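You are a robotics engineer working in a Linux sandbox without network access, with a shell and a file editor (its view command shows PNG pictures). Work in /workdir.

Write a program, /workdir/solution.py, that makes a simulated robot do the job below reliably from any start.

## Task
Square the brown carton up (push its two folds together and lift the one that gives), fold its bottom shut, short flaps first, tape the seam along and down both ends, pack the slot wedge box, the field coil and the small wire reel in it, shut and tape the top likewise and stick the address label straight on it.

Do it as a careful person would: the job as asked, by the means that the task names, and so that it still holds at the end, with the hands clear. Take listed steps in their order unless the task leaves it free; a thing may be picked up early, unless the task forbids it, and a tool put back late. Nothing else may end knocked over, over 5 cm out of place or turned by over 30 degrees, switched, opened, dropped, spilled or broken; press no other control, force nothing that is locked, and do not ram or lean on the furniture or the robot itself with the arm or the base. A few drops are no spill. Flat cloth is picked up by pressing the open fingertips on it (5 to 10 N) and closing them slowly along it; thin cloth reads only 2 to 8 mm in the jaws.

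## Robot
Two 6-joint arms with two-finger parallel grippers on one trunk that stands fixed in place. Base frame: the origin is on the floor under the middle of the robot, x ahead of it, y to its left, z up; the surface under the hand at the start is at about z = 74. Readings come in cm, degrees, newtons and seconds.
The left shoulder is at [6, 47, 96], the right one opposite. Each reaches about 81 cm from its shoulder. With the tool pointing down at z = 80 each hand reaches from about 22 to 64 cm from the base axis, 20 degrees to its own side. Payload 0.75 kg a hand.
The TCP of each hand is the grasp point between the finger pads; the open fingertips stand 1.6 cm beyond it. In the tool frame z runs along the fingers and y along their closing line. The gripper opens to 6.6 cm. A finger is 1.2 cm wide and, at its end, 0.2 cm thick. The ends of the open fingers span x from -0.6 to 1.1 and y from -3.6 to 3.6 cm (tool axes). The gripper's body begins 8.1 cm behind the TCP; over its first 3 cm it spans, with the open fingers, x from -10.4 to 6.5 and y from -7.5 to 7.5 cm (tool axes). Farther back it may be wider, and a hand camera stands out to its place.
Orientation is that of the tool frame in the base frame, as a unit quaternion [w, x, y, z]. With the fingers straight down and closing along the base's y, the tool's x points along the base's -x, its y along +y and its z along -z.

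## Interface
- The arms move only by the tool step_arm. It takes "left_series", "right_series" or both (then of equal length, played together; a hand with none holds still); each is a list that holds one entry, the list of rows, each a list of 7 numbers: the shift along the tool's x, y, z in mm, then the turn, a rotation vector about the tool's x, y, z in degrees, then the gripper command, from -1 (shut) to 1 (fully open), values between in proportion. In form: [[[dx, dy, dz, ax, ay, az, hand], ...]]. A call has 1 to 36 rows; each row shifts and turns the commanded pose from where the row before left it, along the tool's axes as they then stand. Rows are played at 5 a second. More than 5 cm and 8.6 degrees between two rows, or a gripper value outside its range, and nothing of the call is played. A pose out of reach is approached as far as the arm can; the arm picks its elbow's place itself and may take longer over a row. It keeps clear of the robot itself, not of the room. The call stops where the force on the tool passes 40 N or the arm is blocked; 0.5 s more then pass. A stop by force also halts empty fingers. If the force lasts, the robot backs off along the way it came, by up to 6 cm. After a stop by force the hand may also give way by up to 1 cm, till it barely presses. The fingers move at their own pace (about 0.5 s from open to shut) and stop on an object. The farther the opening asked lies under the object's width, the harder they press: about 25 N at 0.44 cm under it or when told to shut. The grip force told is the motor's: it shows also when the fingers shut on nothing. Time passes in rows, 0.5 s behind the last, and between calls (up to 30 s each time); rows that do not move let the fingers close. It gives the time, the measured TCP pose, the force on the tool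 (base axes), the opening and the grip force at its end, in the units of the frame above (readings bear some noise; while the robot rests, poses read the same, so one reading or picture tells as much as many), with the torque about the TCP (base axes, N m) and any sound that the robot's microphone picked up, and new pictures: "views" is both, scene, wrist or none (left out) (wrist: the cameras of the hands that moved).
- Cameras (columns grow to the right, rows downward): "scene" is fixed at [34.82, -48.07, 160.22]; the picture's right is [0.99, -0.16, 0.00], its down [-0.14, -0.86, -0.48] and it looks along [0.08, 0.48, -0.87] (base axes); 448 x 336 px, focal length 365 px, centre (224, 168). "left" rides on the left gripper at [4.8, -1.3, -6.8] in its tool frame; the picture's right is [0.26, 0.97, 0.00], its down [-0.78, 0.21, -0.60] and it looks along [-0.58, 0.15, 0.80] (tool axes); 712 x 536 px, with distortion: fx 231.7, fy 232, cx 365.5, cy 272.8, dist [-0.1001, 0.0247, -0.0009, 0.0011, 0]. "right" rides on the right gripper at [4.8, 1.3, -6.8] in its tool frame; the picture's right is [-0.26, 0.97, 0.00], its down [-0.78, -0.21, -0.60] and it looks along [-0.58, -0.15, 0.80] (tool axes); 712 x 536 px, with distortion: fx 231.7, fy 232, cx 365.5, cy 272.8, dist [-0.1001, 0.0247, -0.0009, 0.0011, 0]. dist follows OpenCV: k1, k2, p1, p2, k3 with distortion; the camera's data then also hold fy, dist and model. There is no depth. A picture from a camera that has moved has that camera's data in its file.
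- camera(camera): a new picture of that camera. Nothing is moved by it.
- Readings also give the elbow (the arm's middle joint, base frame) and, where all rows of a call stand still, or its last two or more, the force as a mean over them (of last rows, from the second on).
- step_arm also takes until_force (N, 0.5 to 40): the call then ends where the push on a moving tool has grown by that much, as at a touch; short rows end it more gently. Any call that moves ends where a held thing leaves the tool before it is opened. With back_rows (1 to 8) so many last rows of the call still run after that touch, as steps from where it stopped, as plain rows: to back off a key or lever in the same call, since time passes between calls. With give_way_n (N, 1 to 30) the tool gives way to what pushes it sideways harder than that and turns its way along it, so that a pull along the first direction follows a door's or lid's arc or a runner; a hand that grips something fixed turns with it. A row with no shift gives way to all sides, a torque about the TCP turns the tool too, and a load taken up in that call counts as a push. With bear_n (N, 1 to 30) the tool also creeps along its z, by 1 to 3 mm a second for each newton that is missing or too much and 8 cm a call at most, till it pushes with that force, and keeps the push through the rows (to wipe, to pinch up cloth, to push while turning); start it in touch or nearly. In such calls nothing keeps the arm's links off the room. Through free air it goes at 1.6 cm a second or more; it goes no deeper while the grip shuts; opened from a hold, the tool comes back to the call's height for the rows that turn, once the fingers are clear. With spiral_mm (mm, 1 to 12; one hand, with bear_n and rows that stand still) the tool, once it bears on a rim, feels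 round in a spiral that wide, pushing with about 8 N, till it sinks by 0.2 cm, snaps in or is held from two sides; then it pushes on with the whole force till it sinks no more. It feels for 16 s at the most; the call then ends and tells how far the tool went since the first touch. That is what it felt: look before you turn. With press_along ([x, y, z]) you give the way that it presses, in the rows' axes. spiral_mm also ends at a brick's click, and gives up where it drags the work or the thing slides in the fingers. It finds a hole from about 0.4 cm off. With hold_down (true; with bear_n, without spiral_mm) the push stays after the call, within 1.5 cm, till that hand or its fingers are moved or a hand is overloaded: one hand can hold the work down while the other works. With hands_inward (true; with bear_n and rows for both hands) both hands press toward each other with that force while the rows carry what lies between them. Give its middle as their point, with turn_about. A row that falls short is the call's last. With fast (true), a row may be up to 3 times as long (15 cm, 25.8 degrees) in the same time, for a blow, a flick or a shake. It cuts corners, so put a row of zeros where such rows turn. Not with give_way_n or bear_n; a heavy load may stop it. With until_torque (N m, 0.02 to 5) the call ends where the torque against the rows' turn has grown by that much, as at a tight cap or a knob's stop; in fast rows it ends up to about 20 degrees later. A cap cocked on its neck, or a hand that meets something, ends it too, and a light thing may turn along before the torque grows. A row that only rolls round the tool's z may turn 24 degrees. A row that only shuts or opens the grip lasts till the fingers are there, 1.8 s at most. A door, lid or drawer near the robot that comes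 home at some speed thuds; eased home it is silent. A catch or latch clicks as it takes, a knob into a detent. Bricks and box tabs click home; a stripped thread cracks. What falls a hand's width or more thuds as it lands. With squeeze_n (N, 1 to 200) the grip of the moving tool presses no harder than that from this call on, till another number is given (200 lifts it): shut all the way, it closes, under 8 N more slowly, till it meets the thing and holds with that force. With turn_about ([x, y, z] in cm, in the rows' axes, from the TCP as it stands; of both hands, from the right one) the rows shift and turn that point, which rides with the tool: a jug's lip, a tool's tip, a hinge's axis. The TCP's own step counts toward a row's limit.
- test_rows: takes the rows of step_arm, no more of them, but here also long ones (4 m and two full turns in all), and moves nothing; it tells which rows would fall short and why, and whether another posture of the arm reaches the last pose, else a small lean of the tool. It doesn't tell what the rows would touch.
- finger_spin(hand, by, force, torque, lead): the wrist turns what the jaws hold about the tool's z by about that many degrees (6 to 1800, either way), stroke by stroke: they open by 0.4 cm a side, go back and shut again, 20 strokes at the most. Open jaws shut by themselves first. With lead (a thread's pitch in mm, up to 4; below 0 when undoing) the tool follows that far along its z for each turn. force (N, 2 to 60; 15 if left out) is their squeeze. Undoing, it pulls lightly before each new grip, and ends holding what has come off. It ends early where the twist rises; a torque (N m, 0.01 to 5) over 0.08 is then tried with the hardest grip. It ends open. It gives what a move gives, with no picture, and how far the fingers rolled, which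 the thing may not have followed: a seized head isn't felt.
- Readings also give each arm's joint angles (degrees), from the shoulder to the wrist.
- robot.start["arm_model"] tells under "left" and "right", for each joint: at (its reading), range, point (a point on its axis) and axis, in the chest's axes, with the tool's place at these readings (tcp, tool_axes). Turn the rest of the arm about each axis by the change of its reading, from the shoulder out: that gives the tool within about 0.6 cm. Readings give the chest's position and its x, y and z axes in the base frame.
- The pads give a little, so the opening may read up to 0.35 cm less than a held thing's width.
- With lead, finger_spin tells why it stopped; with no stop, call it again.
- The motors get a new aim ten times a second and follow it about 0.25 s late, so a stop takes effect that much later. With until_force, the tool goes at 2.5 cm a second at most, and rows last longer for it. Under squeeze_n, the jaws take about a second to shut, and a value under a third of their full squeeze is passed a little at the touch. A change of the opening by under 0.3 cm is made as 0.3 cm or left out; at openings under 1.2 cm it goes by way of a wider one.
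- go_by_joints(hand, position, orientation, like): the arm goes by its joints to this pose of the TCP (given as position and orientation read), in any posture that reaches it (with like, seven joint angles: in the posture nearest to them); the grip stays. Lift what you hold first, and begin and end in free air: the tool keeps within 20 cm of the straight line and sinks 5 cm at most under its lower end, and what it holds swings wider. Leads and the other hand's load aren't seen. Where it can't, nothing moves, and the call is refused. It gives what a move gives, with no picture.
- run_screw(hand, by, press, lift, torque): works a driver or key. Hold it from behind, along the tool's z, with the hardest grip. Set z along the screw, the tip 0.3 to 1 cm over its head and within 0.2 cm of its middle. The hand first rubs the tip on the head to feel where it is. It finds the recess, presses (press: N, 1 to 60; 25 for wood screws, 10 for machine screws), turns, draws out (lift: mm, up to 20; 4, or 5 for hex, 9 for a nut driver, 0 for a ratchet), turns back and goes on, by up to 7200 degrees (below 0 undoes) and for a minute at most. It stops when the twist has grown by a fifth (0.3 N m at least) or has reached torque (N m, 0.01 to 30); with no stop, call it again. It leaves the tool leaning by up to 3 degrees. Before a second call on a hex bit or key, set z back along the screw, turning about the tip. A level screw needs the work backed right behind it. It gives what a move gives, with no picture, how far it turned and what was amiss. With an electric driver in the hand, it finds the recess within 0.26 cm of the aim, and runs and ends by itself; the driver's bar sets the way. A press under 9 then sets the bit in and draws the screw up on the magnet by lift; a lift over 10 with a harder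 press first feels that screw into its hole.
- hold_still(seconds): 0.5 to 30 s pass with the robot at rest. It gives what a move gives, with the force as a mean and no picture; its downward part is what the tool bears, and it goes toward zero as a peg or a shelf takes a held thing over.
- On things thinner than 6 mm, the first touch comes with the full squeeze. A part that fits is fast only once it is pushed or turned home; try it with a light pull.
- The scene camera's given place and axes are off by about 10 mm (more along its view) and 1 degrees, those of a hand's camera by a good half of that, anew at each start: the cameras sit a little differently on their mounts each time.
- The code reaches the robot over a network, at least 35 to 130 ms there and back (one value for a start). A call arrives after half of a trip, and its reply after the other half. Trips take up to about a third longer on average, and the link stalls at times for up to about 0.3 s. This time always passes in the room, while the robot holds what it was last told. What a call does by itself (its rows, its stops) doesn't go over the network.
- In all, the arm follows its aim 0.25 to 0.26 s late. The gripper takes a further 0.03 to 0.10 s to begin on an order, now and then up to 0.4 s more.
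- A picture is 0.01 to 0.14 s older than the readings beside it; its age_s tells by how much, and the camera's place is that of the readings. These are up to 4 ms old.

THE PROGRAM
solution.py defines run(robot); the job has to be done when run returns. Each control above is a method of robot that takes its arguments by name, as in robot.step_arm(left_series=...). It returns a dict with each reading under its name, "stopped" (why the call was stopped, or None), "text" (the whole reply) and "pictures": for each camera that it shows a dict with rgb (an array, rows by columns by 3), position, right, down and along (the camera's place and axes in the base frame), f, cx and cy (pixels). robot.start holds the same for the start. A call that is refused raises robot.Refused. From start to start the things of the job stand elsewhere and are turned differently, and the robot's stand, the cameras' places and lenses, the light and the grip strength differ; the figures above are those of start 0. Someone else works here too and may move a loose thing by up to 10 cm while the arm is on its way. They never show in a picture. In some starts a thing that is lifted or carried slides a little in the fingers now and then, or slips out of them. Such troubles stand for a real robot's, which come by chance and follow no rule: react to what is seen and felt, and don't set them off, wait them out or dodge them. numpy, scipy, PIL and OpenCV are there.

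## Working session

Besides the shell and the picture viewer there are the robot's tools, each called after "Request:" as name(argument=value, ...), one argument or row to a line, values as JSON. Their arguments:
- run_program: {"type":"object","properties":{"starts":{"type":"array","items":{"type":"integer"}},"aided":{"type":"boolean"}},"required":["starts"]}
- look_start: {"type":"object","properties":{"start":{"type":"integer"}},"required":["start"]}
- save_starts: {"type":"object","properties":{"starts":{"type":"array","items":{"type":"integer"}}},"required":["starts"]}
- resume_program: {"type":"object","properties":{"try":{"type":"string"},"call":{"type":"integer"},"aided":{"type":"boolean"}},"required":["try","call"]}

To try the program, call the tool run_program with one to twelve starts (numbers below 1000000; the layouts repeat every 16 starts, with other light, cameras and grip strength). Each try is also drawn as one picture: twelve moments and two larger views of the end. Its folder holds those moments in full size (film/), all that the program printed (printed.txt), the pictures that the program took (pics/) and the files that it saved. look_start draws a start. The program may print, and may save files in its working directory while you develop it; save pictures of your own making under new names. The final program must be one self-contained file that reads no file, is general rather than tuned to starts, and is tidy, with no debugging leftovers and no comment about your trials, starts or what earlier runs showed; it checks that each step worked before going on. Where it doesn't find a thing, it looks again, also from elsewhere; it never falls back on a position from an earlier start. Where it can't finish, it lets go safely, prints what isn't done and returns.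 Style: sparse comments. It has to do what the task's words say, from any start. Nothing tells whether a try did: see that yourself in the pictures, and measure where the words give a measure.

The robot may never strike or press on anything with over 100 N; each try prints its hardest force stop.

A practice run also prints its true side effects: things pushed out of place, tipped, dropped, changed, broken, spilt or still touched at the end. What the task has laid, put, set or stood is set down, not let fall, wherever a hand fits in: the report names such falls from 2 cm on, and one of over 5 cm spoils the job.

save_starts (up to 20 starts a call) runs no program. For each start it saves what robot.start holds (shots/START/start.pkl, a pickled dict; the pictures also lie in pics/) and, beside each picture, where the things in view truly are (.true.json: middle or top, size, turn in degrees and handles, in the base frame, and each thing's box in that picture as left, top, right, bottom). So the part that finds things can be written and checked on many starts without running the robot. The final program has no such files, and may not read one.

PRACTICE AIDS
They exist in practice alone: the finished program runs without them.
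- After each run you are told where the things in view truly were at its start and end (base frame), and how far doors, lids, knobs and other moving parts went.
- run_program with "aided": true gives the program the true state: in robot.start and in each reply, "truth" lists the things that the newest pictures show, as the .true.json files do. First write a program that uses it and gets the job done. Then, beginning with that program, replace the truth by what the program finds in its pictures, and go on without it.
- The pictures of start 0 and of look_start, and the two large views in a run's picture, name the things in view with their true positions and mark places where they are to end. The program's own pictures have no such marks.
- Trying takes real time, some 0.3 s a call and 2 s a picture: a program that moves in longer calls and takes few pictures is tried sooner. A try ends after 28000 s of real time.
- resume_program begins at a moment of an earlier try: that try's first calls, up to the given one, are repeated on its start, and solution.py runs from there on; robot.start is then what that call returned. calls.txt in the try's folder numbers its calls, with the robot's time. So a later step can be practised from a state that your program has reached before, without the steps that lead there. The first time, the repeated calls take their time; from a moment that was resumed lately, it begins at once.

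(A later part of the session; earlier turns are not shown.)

```bash
cd /workdir && cat job.py harness.py exp.py lg.sh off.py dry.py
```

```text
from vis import *

EYE = {h: Pose((4.8, -1.3 * side(h), -6.8)) for h in HANDS}
BASE, SIDE_WALL = 2 * LONG, 2 * WIDE


def cos(degrees):
    return np.cos(np.radians(degrees))


def sin(degrees):
    return np.sin(np.radians(degrees))


def tip_at(point, R):
    return Pose(point - R @ TIP, R)


def pointing(z, camera):
    """Tool axes with the fingers along z and the camera on that side."""
    return tool(z, np.cross(unit(z), camera))


def leaning(R, toward, degrees):
    return rot(np.cross(Z, toward), degrees) @ R


def seeing(hand, eye, target, up=Z):
    """The tool pose that puts the camera at eye, with the target in the clear part of its picture."""
    R = pointing(np.subtract(target, eye), up) @ rot(Y, 8)
    return Pose(eye - R @ EYE[hand].p, R)


def each(make):
    return {h: make(h) for h in HANDS}


def series(steps):
    return each(lambda h: [step[h] for step in steps])


def pinch_short_flaps(frame, depth):
    """Both hands on the short flaps at the open end (-x) of a carton whose y runs along its length."""
    return each(lambda h: frame @ Pose((depth - 12.2, side(h) * LONG, 2), pointing(rot(Y, 33) @ X, -Z)))


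class Job(Eyes):
    def need(self, found, what):
        if found is None:
            raise Failed(what + " was not found")
        return found

    def rise(self, height, *hands):
        self.go(speed=16, **{h: self.aim(h).pushing(0 * Z) + max(0, height - self.aim(h).p[2]) * Z for h in hands or HANDS})

    # ------------------------------------------------------------ the first look

    def survey(self):
        for camera in ("scene",) + HANDS:
            shot = self.shot(camera, self.robot.start["pictures"][camera])
            if camera in HANDS:
                self.learn_mount(camera, shot)
        self.flat = vec(43, 0, 90)
        for eye, target, up in ((vec(30, 30, 110), vec(42, 12, 74), -X), (vec(38, 14, 108), vec(45, 14, 74), vec(-1, 0.6, 0))):
            mirror = lambda h, p: p * (1, side(h), 1)
            self.travel(**each(lambda h: seeing(h, mirror(h, eye), mirror(h, target), mirror(h, up))))
            shots = self.shots("scene", *HANDS)
            for hand, shot in zip(HANDS, shots[1:]):
                self.learn_mount(hand, shot)
            self.flat = self.need(self.find(shots, flat_carton, self.flat, (3, 3, 10), 13, range(-40, 41, 5), 1.0), "the carton")
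        self.board = self.need(self.find(shots[:2], board, (46, 32, 0), (3, 3, 10), 13, range(-40, 41, 5), 1.0), "the board")
        self.feeder = self.need(self.find(shots[::2], feeder, (35, -32, 0), (3, 3, 10), 13, range(-45, 46, 6)), "the feeder")
        self.find(shots[::2], lying_gun, (56, -39, 90), (3, 3, 10), 13, range(-45, 46, 6))

    # ------------------------------------------------------------ squaring up

    def see_flat(self):
        self.flat = self.need(self.find(self.shots("scene", *HANDS), flat_carton, self.flat, (3, 3, 10), 11, range(-24, 25, 4), 1.0),
                              "the carton")

    def make_room(self):
        left = (placed(self.board) @ plate(-9.5, 9.5, -9, 9, 0))[:, 1].min() - 18
        right = (placed(self.feeder) @ plate(-2.6, 9.2, -6, 6, 0))[:, 1].max() + 18
        goal = vec(42.5, left - np.clip(0.4 * (left - right) - 0.9, 1.3, 4), 90)

        def press(v, height, force=0):
            return each(lambda h: tip_at(placed(v, TABLE) @ vec(12.5 * side(h), 2, 1.0 - 0.15 * side(h) + height),
                                         leaning(tool(-Z, placed(v).R[:, 0]), side(h) * Y, 5)).pushing(-force * Z))

        for attempt in range(4):
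            self.travel(grip=-1, **press(self.flat, 13))
            self.see_flat()
            if attempt == 3 or np.all(np.abs(self.flat - goal) < (1.5, 0.6, 3)):
                break
            self.go(**press(self.flat, 2.5))
            self.move(speed=6, **series([press(self.flat, 0), press(self.flat, 0, 7)]))
            self.move(speed=6, spin=15, **series([press(self.flat + t * (goal - self.flat), 0, 7) for t in (0.33, 0.66, 1)]))
            self.go(**series([press(goal, 0), press(goal, 4)]))
            self.flat = goal

    def finger(self, x, z, lean, push=(0, 0), offset=0.0):
        """A hand closing along the carton, its tip x along and z above the middle of the wall it lies on."""
        frame = placed(self.lying, TABLE)
        R = leaning(tool(-Z, frame.R[:, 0]), frame.R[:, 0], lean)
        return (tip_at(frame @ vec(x, 1.5, z), R) + offset * R[:, 1]).pushing(frame.R @ vec(push[0], 0, push[1]))

    def toggle(self, squeeze):
        """Push the folds together and lift the right one until the walls stand."""
        self.lying = vec(*(placed(self.flat) @ vec(18 - LONG, 0, 0))[:2], self.flat[2], 0)
        u, finger = placed(self.lying).R[:, 0], self.finger

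        def lifter(angle):
            return finger(-LONG - 14.8 * cos(angle), 14.8 * sin(angle), -6 - 0.25 * angle)

        def tips(gap, z, push=0):
            return dict(left=finger(LONG + gap, z, 30, (-push, 0)), right=lifter(0).pushing(push * u) - gap * u + z * Z)

        self.go(**series([tips(1, 10), tips(1, 2)]))
        self.move(speed=4, **tips(1, -0.15), rest=1)
        low = each(lambda h: self.touching(h).p[2] - tips(1, 0)[h].p[2] + 0.05)
        self.move(speed=3, **each(lambda h: tips(0.1, low[h], 8)[h]), rest=1)
        stop, shift = self.touching("left"), self.touching("right").p - lifter(0).p
        self.move(left=stop.pushing(-squeeze * u - 7 * Z), right=(lifter(0) + shift).pushing(squeeze * u))
        self.note("squeezed")
        self.move(speed=3, right=[(lifter(a) + shift).pushing(squeeze * u) for a in (6, 12)], rest=2)
        self.note("lifted")
        self.move(speed=6, left=[stop.pushing(-f * u - 6 * Z) for f in (8, 3, 0)],
                  right=[(lifter(a) + shift).pushing(f * u) for a, f in ((20, 8), (35, 3), (50, 0), (65, 0), (80, 0))])
        self.note("80")
        self.go(speed=10, right=[lifter(a) + shift for a in (65, 50, 35)] + [lifter(30) - 3 * u + 3 * Z])
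        self.lying[:2] += u[:2] * np.dot(stop.p - tips(0.5, 0)["left"].p, u)
        self.note("released")

    def overbend(self):
        """Fold the walls well past square, so that they spring back to it."""
        u, finger = placed(self.lying).R[:, 0], self.finger

        def corner(angle):
            return -LONG - 15.6 * cos(angle), 0.3 + 15.5 * sin(angle)

        def scoop(angle, out=0.0):
            (x, z), below, slope = corner(angle), 2.5 + angle / 60, max(angle, 47)
            return finger(x + below * cos(slope) - out, z - below * sin(slope), -43, offset=3.3)

        def saddle(angle, force):
            x, z = corner(angle)
            return finger(x + 5.6, z, angle + np.degrees(np.arcsin(0.848 * sin(angle))) - 180, (0, -force), -3.3)

        def bender(angle, force, lift=0.0):
            x, z = corner(angle)
            return finger(x + 2 * LONG - 4, z + lift, 20, (0, -force))

        stop = self.touching("left").turned(np.cross(Z, u), 3, self.at("left") @ TIP)
        self.go(right=[(scoop(36, 4) + 2 * Z, 1.0), scoop(32, 2)])
        self.move(speed=7, left=stop.pushing(-5 * Z), right=[scoop(a) for a in (36, 50, 65, 78)])
        self.note("scooped")
        self.move(speed=5, right=[saddle(83, 0), saddle(84, 12)])
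        self.note("saddled")
        self.go(speed=10, left=[stop, stop + 4 * u + 5 * Z, finger(LONG + 7, 19, 25)])
        self.note("alone")
        self.move(speed=6, right=[saddle(a, 12) for a in (90, 97)], left=bender(97, 0, 3))
        self.note("97")
        self.move(speed=5, left=[bender(97, 0), bender(97, 10)])
        self.go(right=[saddle(97, 0), saddle(97, 0).back(3), saddle(97, 0).back(9)])
        self.note("handed")
        self.move(speed=6, left=[bender(107, 10), bender(116, 8), bender(125, 6), bender(134, 5)], rest=5)
        self.note("134")
        self.go(speed=6, left=[bender(a, 0, (134 - a) / 25) for a in (125, 112, 100)] + [bender(95, 0, 7)])
        self.note("free")

    def square_up(self):
        self.toggle(13)
        self.overbend()

    def see_lying(self, lower=0):
        self.travel(grip=0.4, **each(lambda h: seeing(h, vec(28, self.lying[1] + side(h) * 12 - 3, 107), vec(*self.lying[:2], 82), -X)))
        model = lambda v: lying_carton(v, lower)
        self.lying = self.need(self.find(self.shots("scene", *HANDS), model, self.lying, (3, 3, 10, 12), 10, range(-24, 25, 6), 1.0),
                               "the squared carton")

    def stand_up(self):
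        self.rise(100)
        self.see_lying()

    def note(self, text):
        pass
"""Runs job steps with logging and checkpoints."""
from dev import *
from job import *
import traceback
DRY='dry' in sys.argv[0]
def overlay(s,model,v):
    im=np.ascontiguousarray(s.rgb.copy())
    for faces,col,hid in model(v):
        L=Outline(s,faces,.6)
        if not len(L.t): continue
        sh,f,seen=L.match(s,col,.45,hid)
        for u,a,b in zip(L.uv,f,seen): cv2.circle(im,(int(round(u[0])),int(round(u[1]))),1,(0,255,0) if a else (255,0,0) if b else (0,128,255),-1)
    return im if im.shape[1]<700 else im[::-1,::-1]
class Dev(Job):
    def note(s,text,*cams):
        for c in cams or ('scene',): s.shot(c)
        T=s.robot.fresh; c=T.get('brown carton') or {}
        print('   ~',text,'#%d'%s.robot.n,s.robot.angles(),'lag',*[f1(s.aim(h).p-s.at(h).p) for h in HANDS],flush=True)
    def shot(s,camera,pic=None):
        sh=super().shot(camera,pic); sh.n=s.robot.n; sh.cam=camera
        if pic is None: pickle.dump(dict(errors=s.errors,white=s.white),open('e%03d.pkl'%sh.n,'wb'))
        return sh
    def report(s,fit,model):
        name=getattr(model,'__name__','?').replace('<lambda>','box')
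        print('   FIT',name,[x.n for x in fit.shots],f1(fit.values),'grade %.2f'%fit.grade,fit.grades.tolist(),'surprise %.0f'%fit.surprise,flush=True)
        if not DRY:
            ims=[cv2.resize(np.ascontiguousarray(overlay(x,model,fit.values)),(534,402),interpolation=cv2.INTER_AREA) for x in fit.shots]
            cv2.imwrite('fit%03d_%s.jpg'%(s.robot.n,name),np.hstack(ims)[...,::-1])
class Dry(Dev):
    def note(s,*a): pass
    def learn_mount(s,*a): pass
    def find(s,shots,model,guess,*a,**k): return np.array(guess,float)
def drive(robot,steps,resume=None,cls=None):
    cls=cls or Dev
    if not DRY: sys.stdout=open('log.txt','w')
    if DRY: cls=type('D',(Dry,cls),{}) if cls is not Dev else Dry
    if resume is None: spy=Spy(robot); job=cls(spy)
    else:
        d=pickle.load(open(glob.glob('/workdir/runs/%s*/ck_%s.pkl'%resume)[0],'rb'))
        spy=Spy(robot,d['n']); job=cls.__new__(cls); job.__dict__.update(d['rig']); job.robot=spy; spy.truth={**d['truth'],**spy.truth}
        if DRY: robot.load(job.last); robot.n=spy.n; robot.P=dict(job.wanted); job.asked=dict(job.wanted); print('resume at call',spy.n,file=sys.stderr)
    for name in steps:
        print('>>',name,flush=True); t=time.process_time()
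        try: getattr(job,name)()
        except (Failed,robot.Refused) as e:
            print('FAILED',name,e,traceback.format_exc().split('\n')[-7:-1] if DRY else '',file=sys.stderr if DRY else sys.stdout); break
        print('   cpu %.1f'%(time.process_time()-t),end=' '); ck(job,name)
    sys.stdout.flush(); return job
from harness import *
def run(robot): drive(robot, ['survey','make_room','square_up','stand_up'])
#!/bin/bash
# lg.sh RUN [pattern] [width]
for d in /workdir/runs/$1_start*; do echo "=== $(basename $d)"; grep -E "${2:-~|FIT|FAILED|stopped|Error}" $d/log.txt | cut -c1-${3:-170}; done
"""offline access to a run's shots"""
from harness import *
def folder(run,st=None): return glob.glob('/workdir/runs/%03d_start%s'%(run,'*' if st is None else st))[0]
def load(run,st,n,errors=None):
    d=folder(run,st); f=glob.glob(d+'/p%03d_*.pkl'%n)[0]; cam=f.split('_')[-1][:-4]; p=pickle.load(open(f,'rb')); e=pickle.load(open(d+'/e%03d.pkl'%n,'rb'))
    j=Job.__new__(Job); j.last=p['read']; j.errors=errors or e['errors']; j.white=e['white']
    s=j.shot(cam,p['pic']); s.cam=cam; s.n=n; s.job=j; s.truth={t['name'].replace('brown carton ',''):t for t in p['read'].get('truth',[])}; return s
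def state(run,st,name):
    d=pickle.load(open(folder(run,st)+'/ck_%s.pkl'%name,'rb')); j=Job.__new__(Job); j.__dict__.update(d['rig']); j.truth=d['truth']; return j
def over(S,model,v,cols=3,sc=.75): show([cv2.resize(np.ascontiguousarray(overlay(s,model,v)),(int(712*sc),int(536*sc)),interpolation=cv2.INTER_AREA) for s in S],cols)
def film(run,st,ns,cols=4,w=400):
    ims=[]
    for n in ns:
        f=glob.glob(folder(run,st)+'/p%03d_*.pkl'%n)[0]; im=pickle.load(open(f,'rb'))['pic']['rgb']; im=im if im.shape[1]<700 else im[::-1,::-1]
        im=cv2.resize(np.ascontiguousarray(im),(w,w*3//4),interpolation=cv2.INTER_AREA); cv2.putText(im,str(n),(4,16),0,.55,(255,255,0),2); ims.append(im)
    show(ims,cols)
"""Offline dry run of exp.py on ideal kinematics: python3 dry.py START"""
import sys, os, json, pickle, io, contextlib, traceback
sys.path.insert(0,'/workdir')
import dev, core
from core import *
class Mock:
    class Refused(Exception): pass
    def __init__(s,i):
        s.start=pickle.load(open(f'/workdir/shots/{i}/start.pkl','rb')); T={}
        for c in ('scene','left','right'):
            for t in json.load(open(f'/workdir/shots/{i}/pics/000_{c}.true.json'))['things']: T[t['name']]=t
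        s.start['truth']=list(T.values()); s.r=dict(s.start); s.r['text']=''; s.pics=s.r.pop('pictures'); s.n=0; s.rows=0
        s.load(s.start)
    def load(s,r):
        s.r.update({k:v for k,v in r.items() if k not in('pictures','text')}); s.P={};s.q={}
        for h in HANDS:
            w,x,y,z=r[h+'_orientation']; s.P[h]=Pose(r[h+'_position'],Rotation.from_quat([x,y,z,w]).as_matrix()); s.q[h]=np.delete(r[h+'_joint angles'],2)
    def out(s):
        s.n+=1; s.r['stopped']=None
        for h in HANDS:
            x,y,z,w=Rotation.from_matrix(s.P[h].R).as_quat(); s.r[h+'_position']=list(s.P[h].p); s.r[h+'_orientation']=[w,x,y,z]; s.r[h+'_joint angles']=list(np.insert(s.q[h],2,0))
        return dict(s.r)
    def step_arm(s,**kw):
        for h in HANDS:
            worst=(99,); jump=0; low=99
            for row in kw.get(h+'_series',[[]])[0]:
                assert np.linalg.norm(row[:3])<=50.01 and np.linalg.norm(row[3:6])<=8.6
                s.P[h]=s.P[h]@Pose(vec(*row[:3])/10,from_rotvec(row[3:6])); q=joints_for(h,s.P[h],s.q[h]); m=joint_room(q)
                if m<worst[0]: worst=(m,s.P[h].p,q)
                if q is not None: jump=max(jump,abs(q-s.q[h]).max()); s.q[h]=q; low=min(low,q[1])
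                s.r[h+'_gripper_width']=3.3*(row[6]+1)
            if worst[0]<4 or jump>22 or low<(-12 if h=='left' else -26): print('DRY call',s.n+1,h,'room/pos/q',*worst,'jump %.0f q2 %.0f'%(jump,low),file=sys.stderr)
        s.rows+=max(len(kw.get(h+'_series',[[]])[0]) for h in HANDS)
        return s.out()
    def go_by_joints(s,hand,position,orientation,like=None):
        w,x,y,z=orientation; s.P[hand]=Pose(position,Rotation.from_quat([x,y,z,w]).as_matrix())
        q=joints_for(hand,s.P[hand],s.q[hand] if like is None else np.delete(like,2))
        if joint_room(q)<3: print('DRY jump',hand,q,file=sys.stderr)
        if q is not None: s.q[hand]=q
        return s.out()
    def hold_still(s,**kw): return s.out()
    def test_rows(s,**kw): return s.out()
    def camera(s,camera): s.n+=1; return dict(text='',pictures={camera:s.pics[camera]},truth=s.start['truth'])
if __name__=='__main__':
    os.makedirs('/workdir/tmp/dry',exist_ok=True); os.chdir('/workdir/tmp/dry')
    core.STICTION*=0; core.SAG*=0
    m=Mock(int(sys.argv[1]))
    import exp
    with contextlib.redirect_stdout(io.StringIO() if len(sys.argv)<3 else sys.stdout): exp.run(m)
    print('dry ok: calls',m.n,'rows',m.rows)
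```

```bash
cd /workdir && cat vis.py
```

```text
from core import *
from copy import copy
from itertools import product

TABLE, LABEL_HEIGHT = 74.0, 81.5


def ramp(v, lo, hi):
    return np.clip((v - lo) / (hi - lo), 0, 1).astype(np.float32)


def tones(rgb):
    """Per pixel: warmth (red over blue), greenness and lightness, all logarithmic."""
    L = np.log(cv2.GaussianBlur(rgb.astype(np.float32), (0, 0), 0.7) + 6)
    return np.dstack([L[..., 0] - L[..., 2], L[..., 1] - (L[..., 0] + L[..., 2]) / 2, L.mean(2)])


def table_tone(view, tone, usual):
    """The table's tone in a view; once that camera's usual one is known, only its lightness is taken anew."""
    grid = np.stack(np.meshgrid(np.arange(24, 60, 0.5), np.arange(-55, 55, 0.5), [TABLE]), -1)[:, :, 0]
    s = view.sample(grid, tone).reshape(-1, 3)
    s = s[(s[:, 2] > np.log(75)) & (np.abs(s[:, 0] - 0.1) < 0.22)]
    if usual is None:
        usual = np.median(s, 0)
        for spread in (0.1, 0.05, 0.05):
            usual = np.median(s[np.linalg.norm(s[:, :2] - usual[:2], axis=1) < spread], 0)
    s = s[np.linalg.norm(s[:, :2] - usual[:2], axis=1) < 0.04]
    return vec(*usual[:2], np.median(s[:, 2])) if len(s) > 150 else usual


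COLOURS = {
    "card": lambda w, g, l: ramp(w, 0.12, 0.28) * ramp(g, -0.16, -0.1),
    "orange": lambda w, g, l: ramp(w, 0.2, 0.5) * ramp(g, -0.16, -0.1),
    "blue": lambda w, g, l: ramp(-w, 0.3, 0.5) * ramp(-g, -0.1, -0.05),
    "teal": lambda w, g, l: ramp(-w, 0.2, 0.5) * ramp(g, 0.02, 0.08) * ramp(-g, -0.3, -0.2),
    "green": lambda w, g, l: ramp(g, 0.17, 0.3),
    "cream": lambda w, g, l: ramp(w + 0.3 * l, 0.02, 0.11) * ramp(l, -0.2, -0.05) * ramp(-w, -0.35, -0.25),
    "white": lambda w, g, l: ramp(l - 1.5 * w, 0.08, 0.28) * ramp(w, -0.35, -0.22),
    "slate": lambda w, g, l: ramp(-l, 0.3, 0.6) * ramp(-w, -0.05, 0.05) * ramp(w, -0.55, -0.4),
    "dark": lambda w, g, l: ramp(-l, 0.55, 1.05),
    "none": lambda w, g, l: np.zeros_like(l),
    "hidden": lambda w, g, l: (((l < -0.75) & (w < 0.17) & (w > -0.4))
                               | ((l < -0.35) & (w < -0.07) & (w > -0.25))).astype(np.float32),
}


class Shot(View):
    """A view whose colours are taken against the table's and whose place a fit may correct."""

    def __init__(self, pic, white, effect, play, pivot=None):
        super().__init__(pic)
        self.told, self.maps, self.effect, self.play = self.pose, {}, effect, play
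        self.pivot = self.pose.p if pivot is None else pivot
        tone = tones(self.rgb)
        self.white = table_tone(self, tone, white)
        self.tone = tone - self.white
        self.correct(np.zeros(6))

    def correct(self, slip):
        self.slip, self.pose = np.array(slip, float), slipped(self.told, slip, self.pivot)

    def map(self, name):
        if name not in self.maps:
            self.maps[name] = COLOURS[name](*np.moveaxis(self.tone, 2, 0))
        return self.maps[name]

    def read(self, name, pixels, outside=0.0):
        uv = np.clip(pixels, -1e4, 1e4).astype(np.float32)
        return cv2.remap(self.map(name), uv[..., 0], uv[..., 1], cv2.INTER_LINEAR, borderValue=outside)


class Outline:
    """Points along the border that some faces of one colour have in a view."""

    def __init__(self, shot, faces, step):
        corners = np.concatenate(faces)
        a = np.arange(len(corners))
        starts = np.cumsum([0] + [len(f) for f in faces])
        b = np.concatenate([np.roll(a[i:j], -1) for i, j in zip(starts, starts[1:])])
        lengths = np.linalg.norm(corners[a] - corners[b], axis=1)
        count = np.ceil(lengths / step + 1e-6).astype(int)
        self.a, self.b = np.repeat(a, count), np.repeat(b, count)
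        self.t = np.concatenate([(np.arange(n) + 0.5) / n for n in count])[:, None]
        rim = shot.project(self.points(faces, self.t - 0.5 / np.repeat(count, count)[:, None]))
        mask = np.zeros(shot.rgb.shape[:2], np.uint8)
        for i, j in zip(starts, starts[1:]):
            ring = rim[(self.a >= i) & (self.a < j)]
            cv2.fillPoly(mask, [np.int32(np.clip(ring, -3000, 3000) * 8)], 255, shift=3)
        points = self.points(faces)
        uv = shot.project(points)
        along = shot.project(self.points(faces, self.t + 0.01)) - uv
        normal = along[:, ::-1] * (1, -1) / (np.linalg.norm(along, axis=1, keepdims=True) + 1e-9)
        probe = np.float32(np.clip(uv[:, None] + normal[:, None] * vec(-2.5, 2.5)[:, None], -1e4, 1e4))
        one, other = cv2.remap(mask, probe[..., 0], probe[..., 1], cv2.INTER_NEAREST).T > 0
        depth = (shot.pose.inv() @ points)[:, 2]
        keep = (one != other) & (depth > 2) & np.all((uv > 5) & (uv < vec(*mask.shape[::-1]) - 6), 1)
        self.normal = (normal * np.where(one, 1, -1)[:, None])[keep]
        self.a, self.b, self.t, self.uv = self.a[keep], self.b[keep], self.t[keep], uv[keep]
        self.share = np.repeat(lengths / count / step, count)[keep]
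        self.scale = shot.K[0, 0] / np.linalg.norm(points[keep] - shot.pose.p, axis=1)

    def points(self, faces, t=None):
        corners, t = np.concatenate(faces), self.t if t is None else t
        return corners[self.a] * (1 - t) + corners[self.b] * t

    def match(self, shot, colour, reach, hidden):
        """Pixels from each point to the colour's edge, whether one was found, and whether it could be seen."""
        w, most = 3, int(min(60, reach * self.scale.max())) + 2
        line = self.uv[:, None] + self.normal[:, None] * np.arange(-most - w + 0.5, most + w + 3)[:, None]
        total = np.pad(np.cumsum(shot.read(colour, line), 1), ((0, 0), (1, 0)))
        blind = np.pad(np.cumsum(shot.read(hidden, line, 1.0), 1), ((0, 0), (1, 0)))
        at = np.arange(w, 2 * most + w + 1)
        off = (at - most - w) / (reach * self.scale[:, None] + 2)
        step = (2 * total[:, at] - total[:, at - w] - total[:, at + w]) / w
        step[(blind[:, at + w + 3] - blind[:, at] > 2.5) | (np.abs(off) > 1)] = 0
        rows, best = np.arange(len(line)), np.argmax(step - 0.3 * off ** 2, 1)
        shift = best - most - w + total[rows, best + 2 * w] - total[rows, best]
        found = step[rows, best] > 0.5
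        return shift, found, found | (blind[:, most + 2 * w + 3] - blind[:, most] < 2.5)


def search(shots, model, values, radius, turns, cell):
    """The place (values[:3]: x, y, turn) within radius where the model's outline fits the views best."""
    grid = np.stack(np.meshgrid(*[np.arange(-int(radius / cell), radius / cell + 0.01) * cell] * 2, [0]), -1).reshape(-1, 3)
    best = (-np.inf, values)
    for turn in turns:
        tried = values + np.eye(len(values))[2] * turn
        score = -0.02 * np.linalg.norm(grid, axis=1) ** 2 / radius - 0.005 * abs(turn)
        for shot, (faces, colour, hidden) in product(shots, model(tried)):
            line = Outline(shot, faces, 2 * cell)
            if len(line.t):
                uv = shot.project(line.points(faces) + grid[:, None])
                gap = line.normal * (0.8 * cell * line.scale[:, None] + 1)
                clear = 1 - np.maximum(shot.read(hidden, uv - gap, 1.0), shot.read(hidden, uv + gap, 1.0))
                edge = shot.read(colour, uv - gap) - shot.read(colour, uv + gap)
                score = score + (clear * (edge - 0.2)) @ line.share
        if score.max() > best[0]:
            best = (score.max(), tried + np.pad(grid[score.argmax(), :2], (0, len(values) - 2)))
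    return best[1]


def align(shot, model, values):
    """Shift a view whose place is still doubtful so that the model lies on what it shows."""
    seen = search([shot], model, values, 6, range(-8, 9, 4), 0.7)
    pose = placed(values) @ placed(seen).inv() @ shot.pose
    Q = pose.R @ shot.told.R.T
    shot.correct(np.r_[pose.p - shot.pivot - Q @ (shot.told.p - shot.pivot), rotvec(Q)])


def refine(shots, model, values, expected, doubt, slips, spread, reach):
    """Fit the model's values and the views' slips to the edges, both drawn toward what is expected of them."""
    values, free = np.array(values, float), np.flatnonzero(doubt)
    prior = block_diag(np.diag(np.array(doubt, float)[free] ** -2), np.linalg.inv(spread))
    for reach in np.geomspace(reach, 0.45, 4 + int(2 * reach)):
        parts = model(values)
        nudged = [model(values + 0.05 * np.eye(len(values))[i]) for i in free]
        rows, misses, grades = [np.zeros((0, len(prior)))], [np.zeros(0)], []
        for k, shot in enumerate(shots):
            good = visible = 0
            for j, (faces, colour, hidden) in enumerate(parts):
                line = Outline(shot, faces, 0.6)
                if not len(line.t):
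                    continue
                shift, found, seen = line.match(shot, colour, reach, hidden)
                across = lambda points: ((shot.project(points) - line.uv) * line.normal).sum(1) / 0.05
                J, points, slip = np.zeros((len(shift), len(prior))), line.points(faces), shot.slip
                for i, other in enumerate(nudged):
                    J[:, i] = across(line.points(other[j][0]))
                for i in range(6):
                    shot.correct(slip + 0.05 * np.eye(6)[i])
                    J[:, len(free) + 6 * k + i] = across(points)
                shot.correct(slip)
                noise = 0.25 * line.scale + 1.2
                rows.append((J / noise[:, None])[found])
                misses.append((shift / noise)[found])
                good, visible = good + (found & (np.abs(shift) < 1.3 * noise)).sum(), visible + seen.sum()
            grades.append((good, visible))
        J, miss, step = np.vstack(rows), np.concatenate(misses), np.zeros(len(prior))
        pull = np.concatenate([(expected - values)[free], slips - np.concatenate([s.slip for s in shots])])
        for soft in (4 * reach, 2 * reach, 1.3 * reach, 1.3 * reach):
            trust = 1 / (1 + ((miss - J @ step) / soft) ** 2)
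            known = J.T @ (J * trust[:, None]) + prior
            step = np.linalg.solve(known, J.T @ (miss * trust) + prior @ pull)
        values[free] += step[:len(free)]
        for k, shot in enumerate(shots):
            shot.correct(shot.slip + step[len(free) + 6 * k:][:6])
    return values, np.array(grades), np.linalg.inv(known)[len(free):, len(free):]


class Fit:
    """A model laid on some shots. Kept, it also teaches the calibration."""

    def __init__(self, errors, shots, model, values, doubt, expected=None, reach=2.0):
        self.errors, self.shots = errors, shots
        self.effect = np.vstack([s.effect for s in shots])
        self.slips = self.effect @ errors.mean
        self.spread = self.effect @ errors.spread @ self.effect.T + np.diag(np.concatenate([s.play for s in shots]) ** 2)
        self.values, self.grades, self.left = refine(shots, model, values, values if expected is None else expected,
                                                     doubt, self.slips, self.spread, reach)
        self.change = np.concatenate([s.slip for s in shots]) - self.slips
        self.surprise = self.change @ np.linalg.solve(self.spread, self.change)
        self.count = self.grades[:, 0].sum()
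        self.grade = self.count / max(self.grades[:, 1].sum(), 1)

    def keep(self):
        gain = self.errors.spread @ self.effect.T @ np.linalg.inv(self.spread)
        self.errors.mean = self.errors.mean + gain @ self.change
        self.errors.spread = self.errors.spread - gain @ (self.spread - self.left) @ gain.T
        return self.values


# ---------------------------------------------------------------- shapes

LONG, WIDE, HIGH, SHORT_FLAP, LONG_FLAP = 10.65, 7.65, 5.1, 6.8, 7.55


def placed(values, z=0.0):
    return Pose((values[0], values[1], z), rot(Z, values[2]))


def cuboid(lo, hi):
    c = np.array([[x, y, z] for x in (lo[0], hi[0]) for y in (lo[1], hi[1]) for z in (lo[2], hi[2])])
    return [c[list(i)] for i in ((0, 1, 3, 2), (4, 5, 7, 6), (0, 1, 5, 4), (2, 3, 7, 6), (0, 2, 6, 4), (1, 3, 7, 5))]


def tube(skew, upper, lower):
    """Faces of the carton about its middle: x along it, z through it. Flaps (+x, +y, -x, -y): degrees inward."""
    s = np.radians(skew)
    long, wide = vec(LONG + 0.15, 0, 0), (WIDE + 0.15) * vec(np.sin(s), np.cos(s), 0)
    ring = [long - wide, long + wide, wide - long, -long - wide]
    faces = []
    for i in range(4):
        a, b = ring[i], ring[(i + 1) % 4]
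        faces.append(np.array([a - HIGH * Z, b - HIGH * Z, b + HIGH * Z, a + HIGH * Z]))
        along = unit(b - a)
        a, b = a + 0.35 * along, b - 0.35 * along
        for up, angles in ((Z, upper), (-Z, lower)):
            t = np.radians(angles[i])
            out = (LONG_FLAP if i % 2 else SHORT_FLAP) * (np.cos(t) * up + np.sin(t) * np.cross(Z, along))
            faces.append(np.array([a, b, b + out, a + out]) + HIGH * up)
    return faces


def fingers(pose, width):
    faces = []
    for s in (-1, 1):
        tip, root = [[vec(0.3 + x * (0.56 + 0.23 * d), s * (width / 2 + y * d), 1.6 - d)
                      for x, y in ((-1, 0.06), (1, 0.06), (1, 0.39), (-1, 0.39))] for d in (0.01, 3)]
        faces += [pose @ np.array([tip[i - 1], tip[i], root[i], root[i - 1]]) for i in range(4)]
    return lambda v: [(faces, "dark", "none")]


def flat_carton(v):
    """Its x runs from the right fold to the left one."""
    panels = ((18, -3, 0.1, 0.1, 12.7), (-3, -18, 0.1, 0.7, 12.35), (18, 3, 0.7, 1.25, 12.35), (3, -18, 1.25, 1.25, 12.7))
    return [([placed(v, TABLE) @ [[a, -w, low], [a, w, low], [b, w, high], [b, -w, high]]
              for a, b, low, high, w in panels], "card", "hidden")]


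def lying_carton(v, lower=0):
    """Values: the middle and turn of the wall it lies on, and the skew. The end toward the robot is open."""
    s = np.radians(v[3])
    frame = placed(v, TABLE + 0.1) @ Pose((WIDE + 0.15) * vec(np.sin(s), 0, np.cos(s)), rot(X, -90))
    return [([frame @ f for f in tube(-v[3], [0] * 4, [lower] * 4)], "card", "hidden")]


def standing_carton(v, lower=0):
    """Values: x, y, turn, skew and the four upper flaps."""
    frame = placed(v, TABLE + HIGH + (0.15 if lower else LONG_FLAP + 0.05))
    return [([frame @ f for f in tube(v[3], v[4:8], [lower] * 4)], "card", "hidden")]


def disc(x, y, z, radius):
    a = np.radians(np.arange(0, 360, 20))
    return np.column_stack([x + radius * np.cos(a), y + radius * np.sin(a), np.full(len(a), z)])


def drum(x, y, low, high, radius):
    a, b = disc(x, y, low, radius), disc(x, y, high, radius)
    return [a, b] + [np.array([a[i - 1], a[i], b[i], b[i - 1]]) for i in range(len(a))]


def plate(x0, x1, y0, y1, z):
    return np.array([[x0, y0, z], [x1, y0, z], [x1, y1, z], [x0, y1, z]])


def posed(frame, *parts):
    return [([frame @ f for f in faces], colour, hidden) for faces, colour, hidden in parts]


def board(v):
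    return posed(placed(v, TABLE), ([plate(-8.7, 8.7, -9.15, 9.15, 0.5)], "teal", "hidden"))


def feeder(v):
    """About the middle of its label, x from the label's free end toward the feeder's back."""
    return posed(placed(v, LABEL_HEIGHT), ([plate(-5, 5, -3, 3, 0)], "white", "none"),
                 (cuboid((-2, -6, -7.5), (9.2, 6, -0.1)), "slate", "white"))


def gun_at(frame):
    """Its x runs toward the nose, its z along the roll's axle."""
    return posed(frame, (drum(3.55, 0.88, -2.3, 2.2, 5.4), "orange", "hidden"),
                 ([disc(3.55, 0.88, 2.3, 3.6)], "blue", "hidden"),
                 (cuboid((-15, -2.62, -1.35), (-2.6, -0.72, 1.35)), "blue", "hidden"))


def lying_gun(v):
    return gun_at(placed(v, TABLE + 2.9))


# ---------------------------------------------------------------- looking

class Eyes(Rig):
    def __init__(self, robot):
        super().__init__(robot)
        self.white = {}

    def shot(self, camera, pic=None):
        pic = pic or self.robot.camera(camera=camera)["pictures"][camera]
        if camera == "scene":
            shot = Shot(pic, self.white.get(camera), np.eye(6, 42), np.full(6, 0.02))
        else:
            hand = self.read(camera)
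            effect = self.errors.on_camera(camera, hand, vec(*pic["position"]))
            shot = Shot(pic, self.white.get(camera), effect + self.errors.on_tool(camera, self.joints(camera)),
                        vec(0.15, 0.15, 0.15, 0.35, 0.35, 0.35), hand.p)
        self.white.setdefault(camera, shot.white)
        shot.correct(shot.effect @ self.errors.mean)
        return shot

    def shots(self, *cameras):
        return [self.shot(c) for c in cameras]

    def learn_mount(self, hand, shot):
        """Where the open fingers show tells how the camera sits on the hand."""
        view = copy(shot)
        view.effect, view.play = self.errors.on_camera(hand, self.read(hand), shot.told.p), np.full(6, 0.12)
        view.correct(view.effect @ self.errors.mean)
        fit = Fit(self.errors, [view], fingers(self.read(hand), self.width(hand)), np.zeros(1), [0], reach=1.5)
        if fit.grade > 0.6 and fit.surprise < 20:
            fit.keep()

    def find(self, shots, model, guess, doubt, radius, turns=(0,), cell=0.7, least=0.6):
        """The model's values as the shots show them, or None."""
        guess = np.array(guess, float)
        for shot in shots:
            shot.correct(shot.effect @ self.errors.mean)
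        rough = [s for s in shots if np.trace(s.effect @ self.errors.spread @ s.effect.T) > 12]
        values = search([s for s in shots if s not in rough] or shots, model, guess, radius, turns, cell)
        for shot in rough:
            align(shot, model, values)
        fit = Fit(self.errors, shots, model, values, doubt, np.r_[values[:3], guess[3:]], 2.5 * cell)
        self.report(fit, model)
        if fit.grade < least or fit.count < 15:
            return None
        return fit.keep() if fit.grade > 0.75 and fit.surprise < 8 + 7 * len(shots) else fit.values

    def report(self, fit, model):
        pass
```

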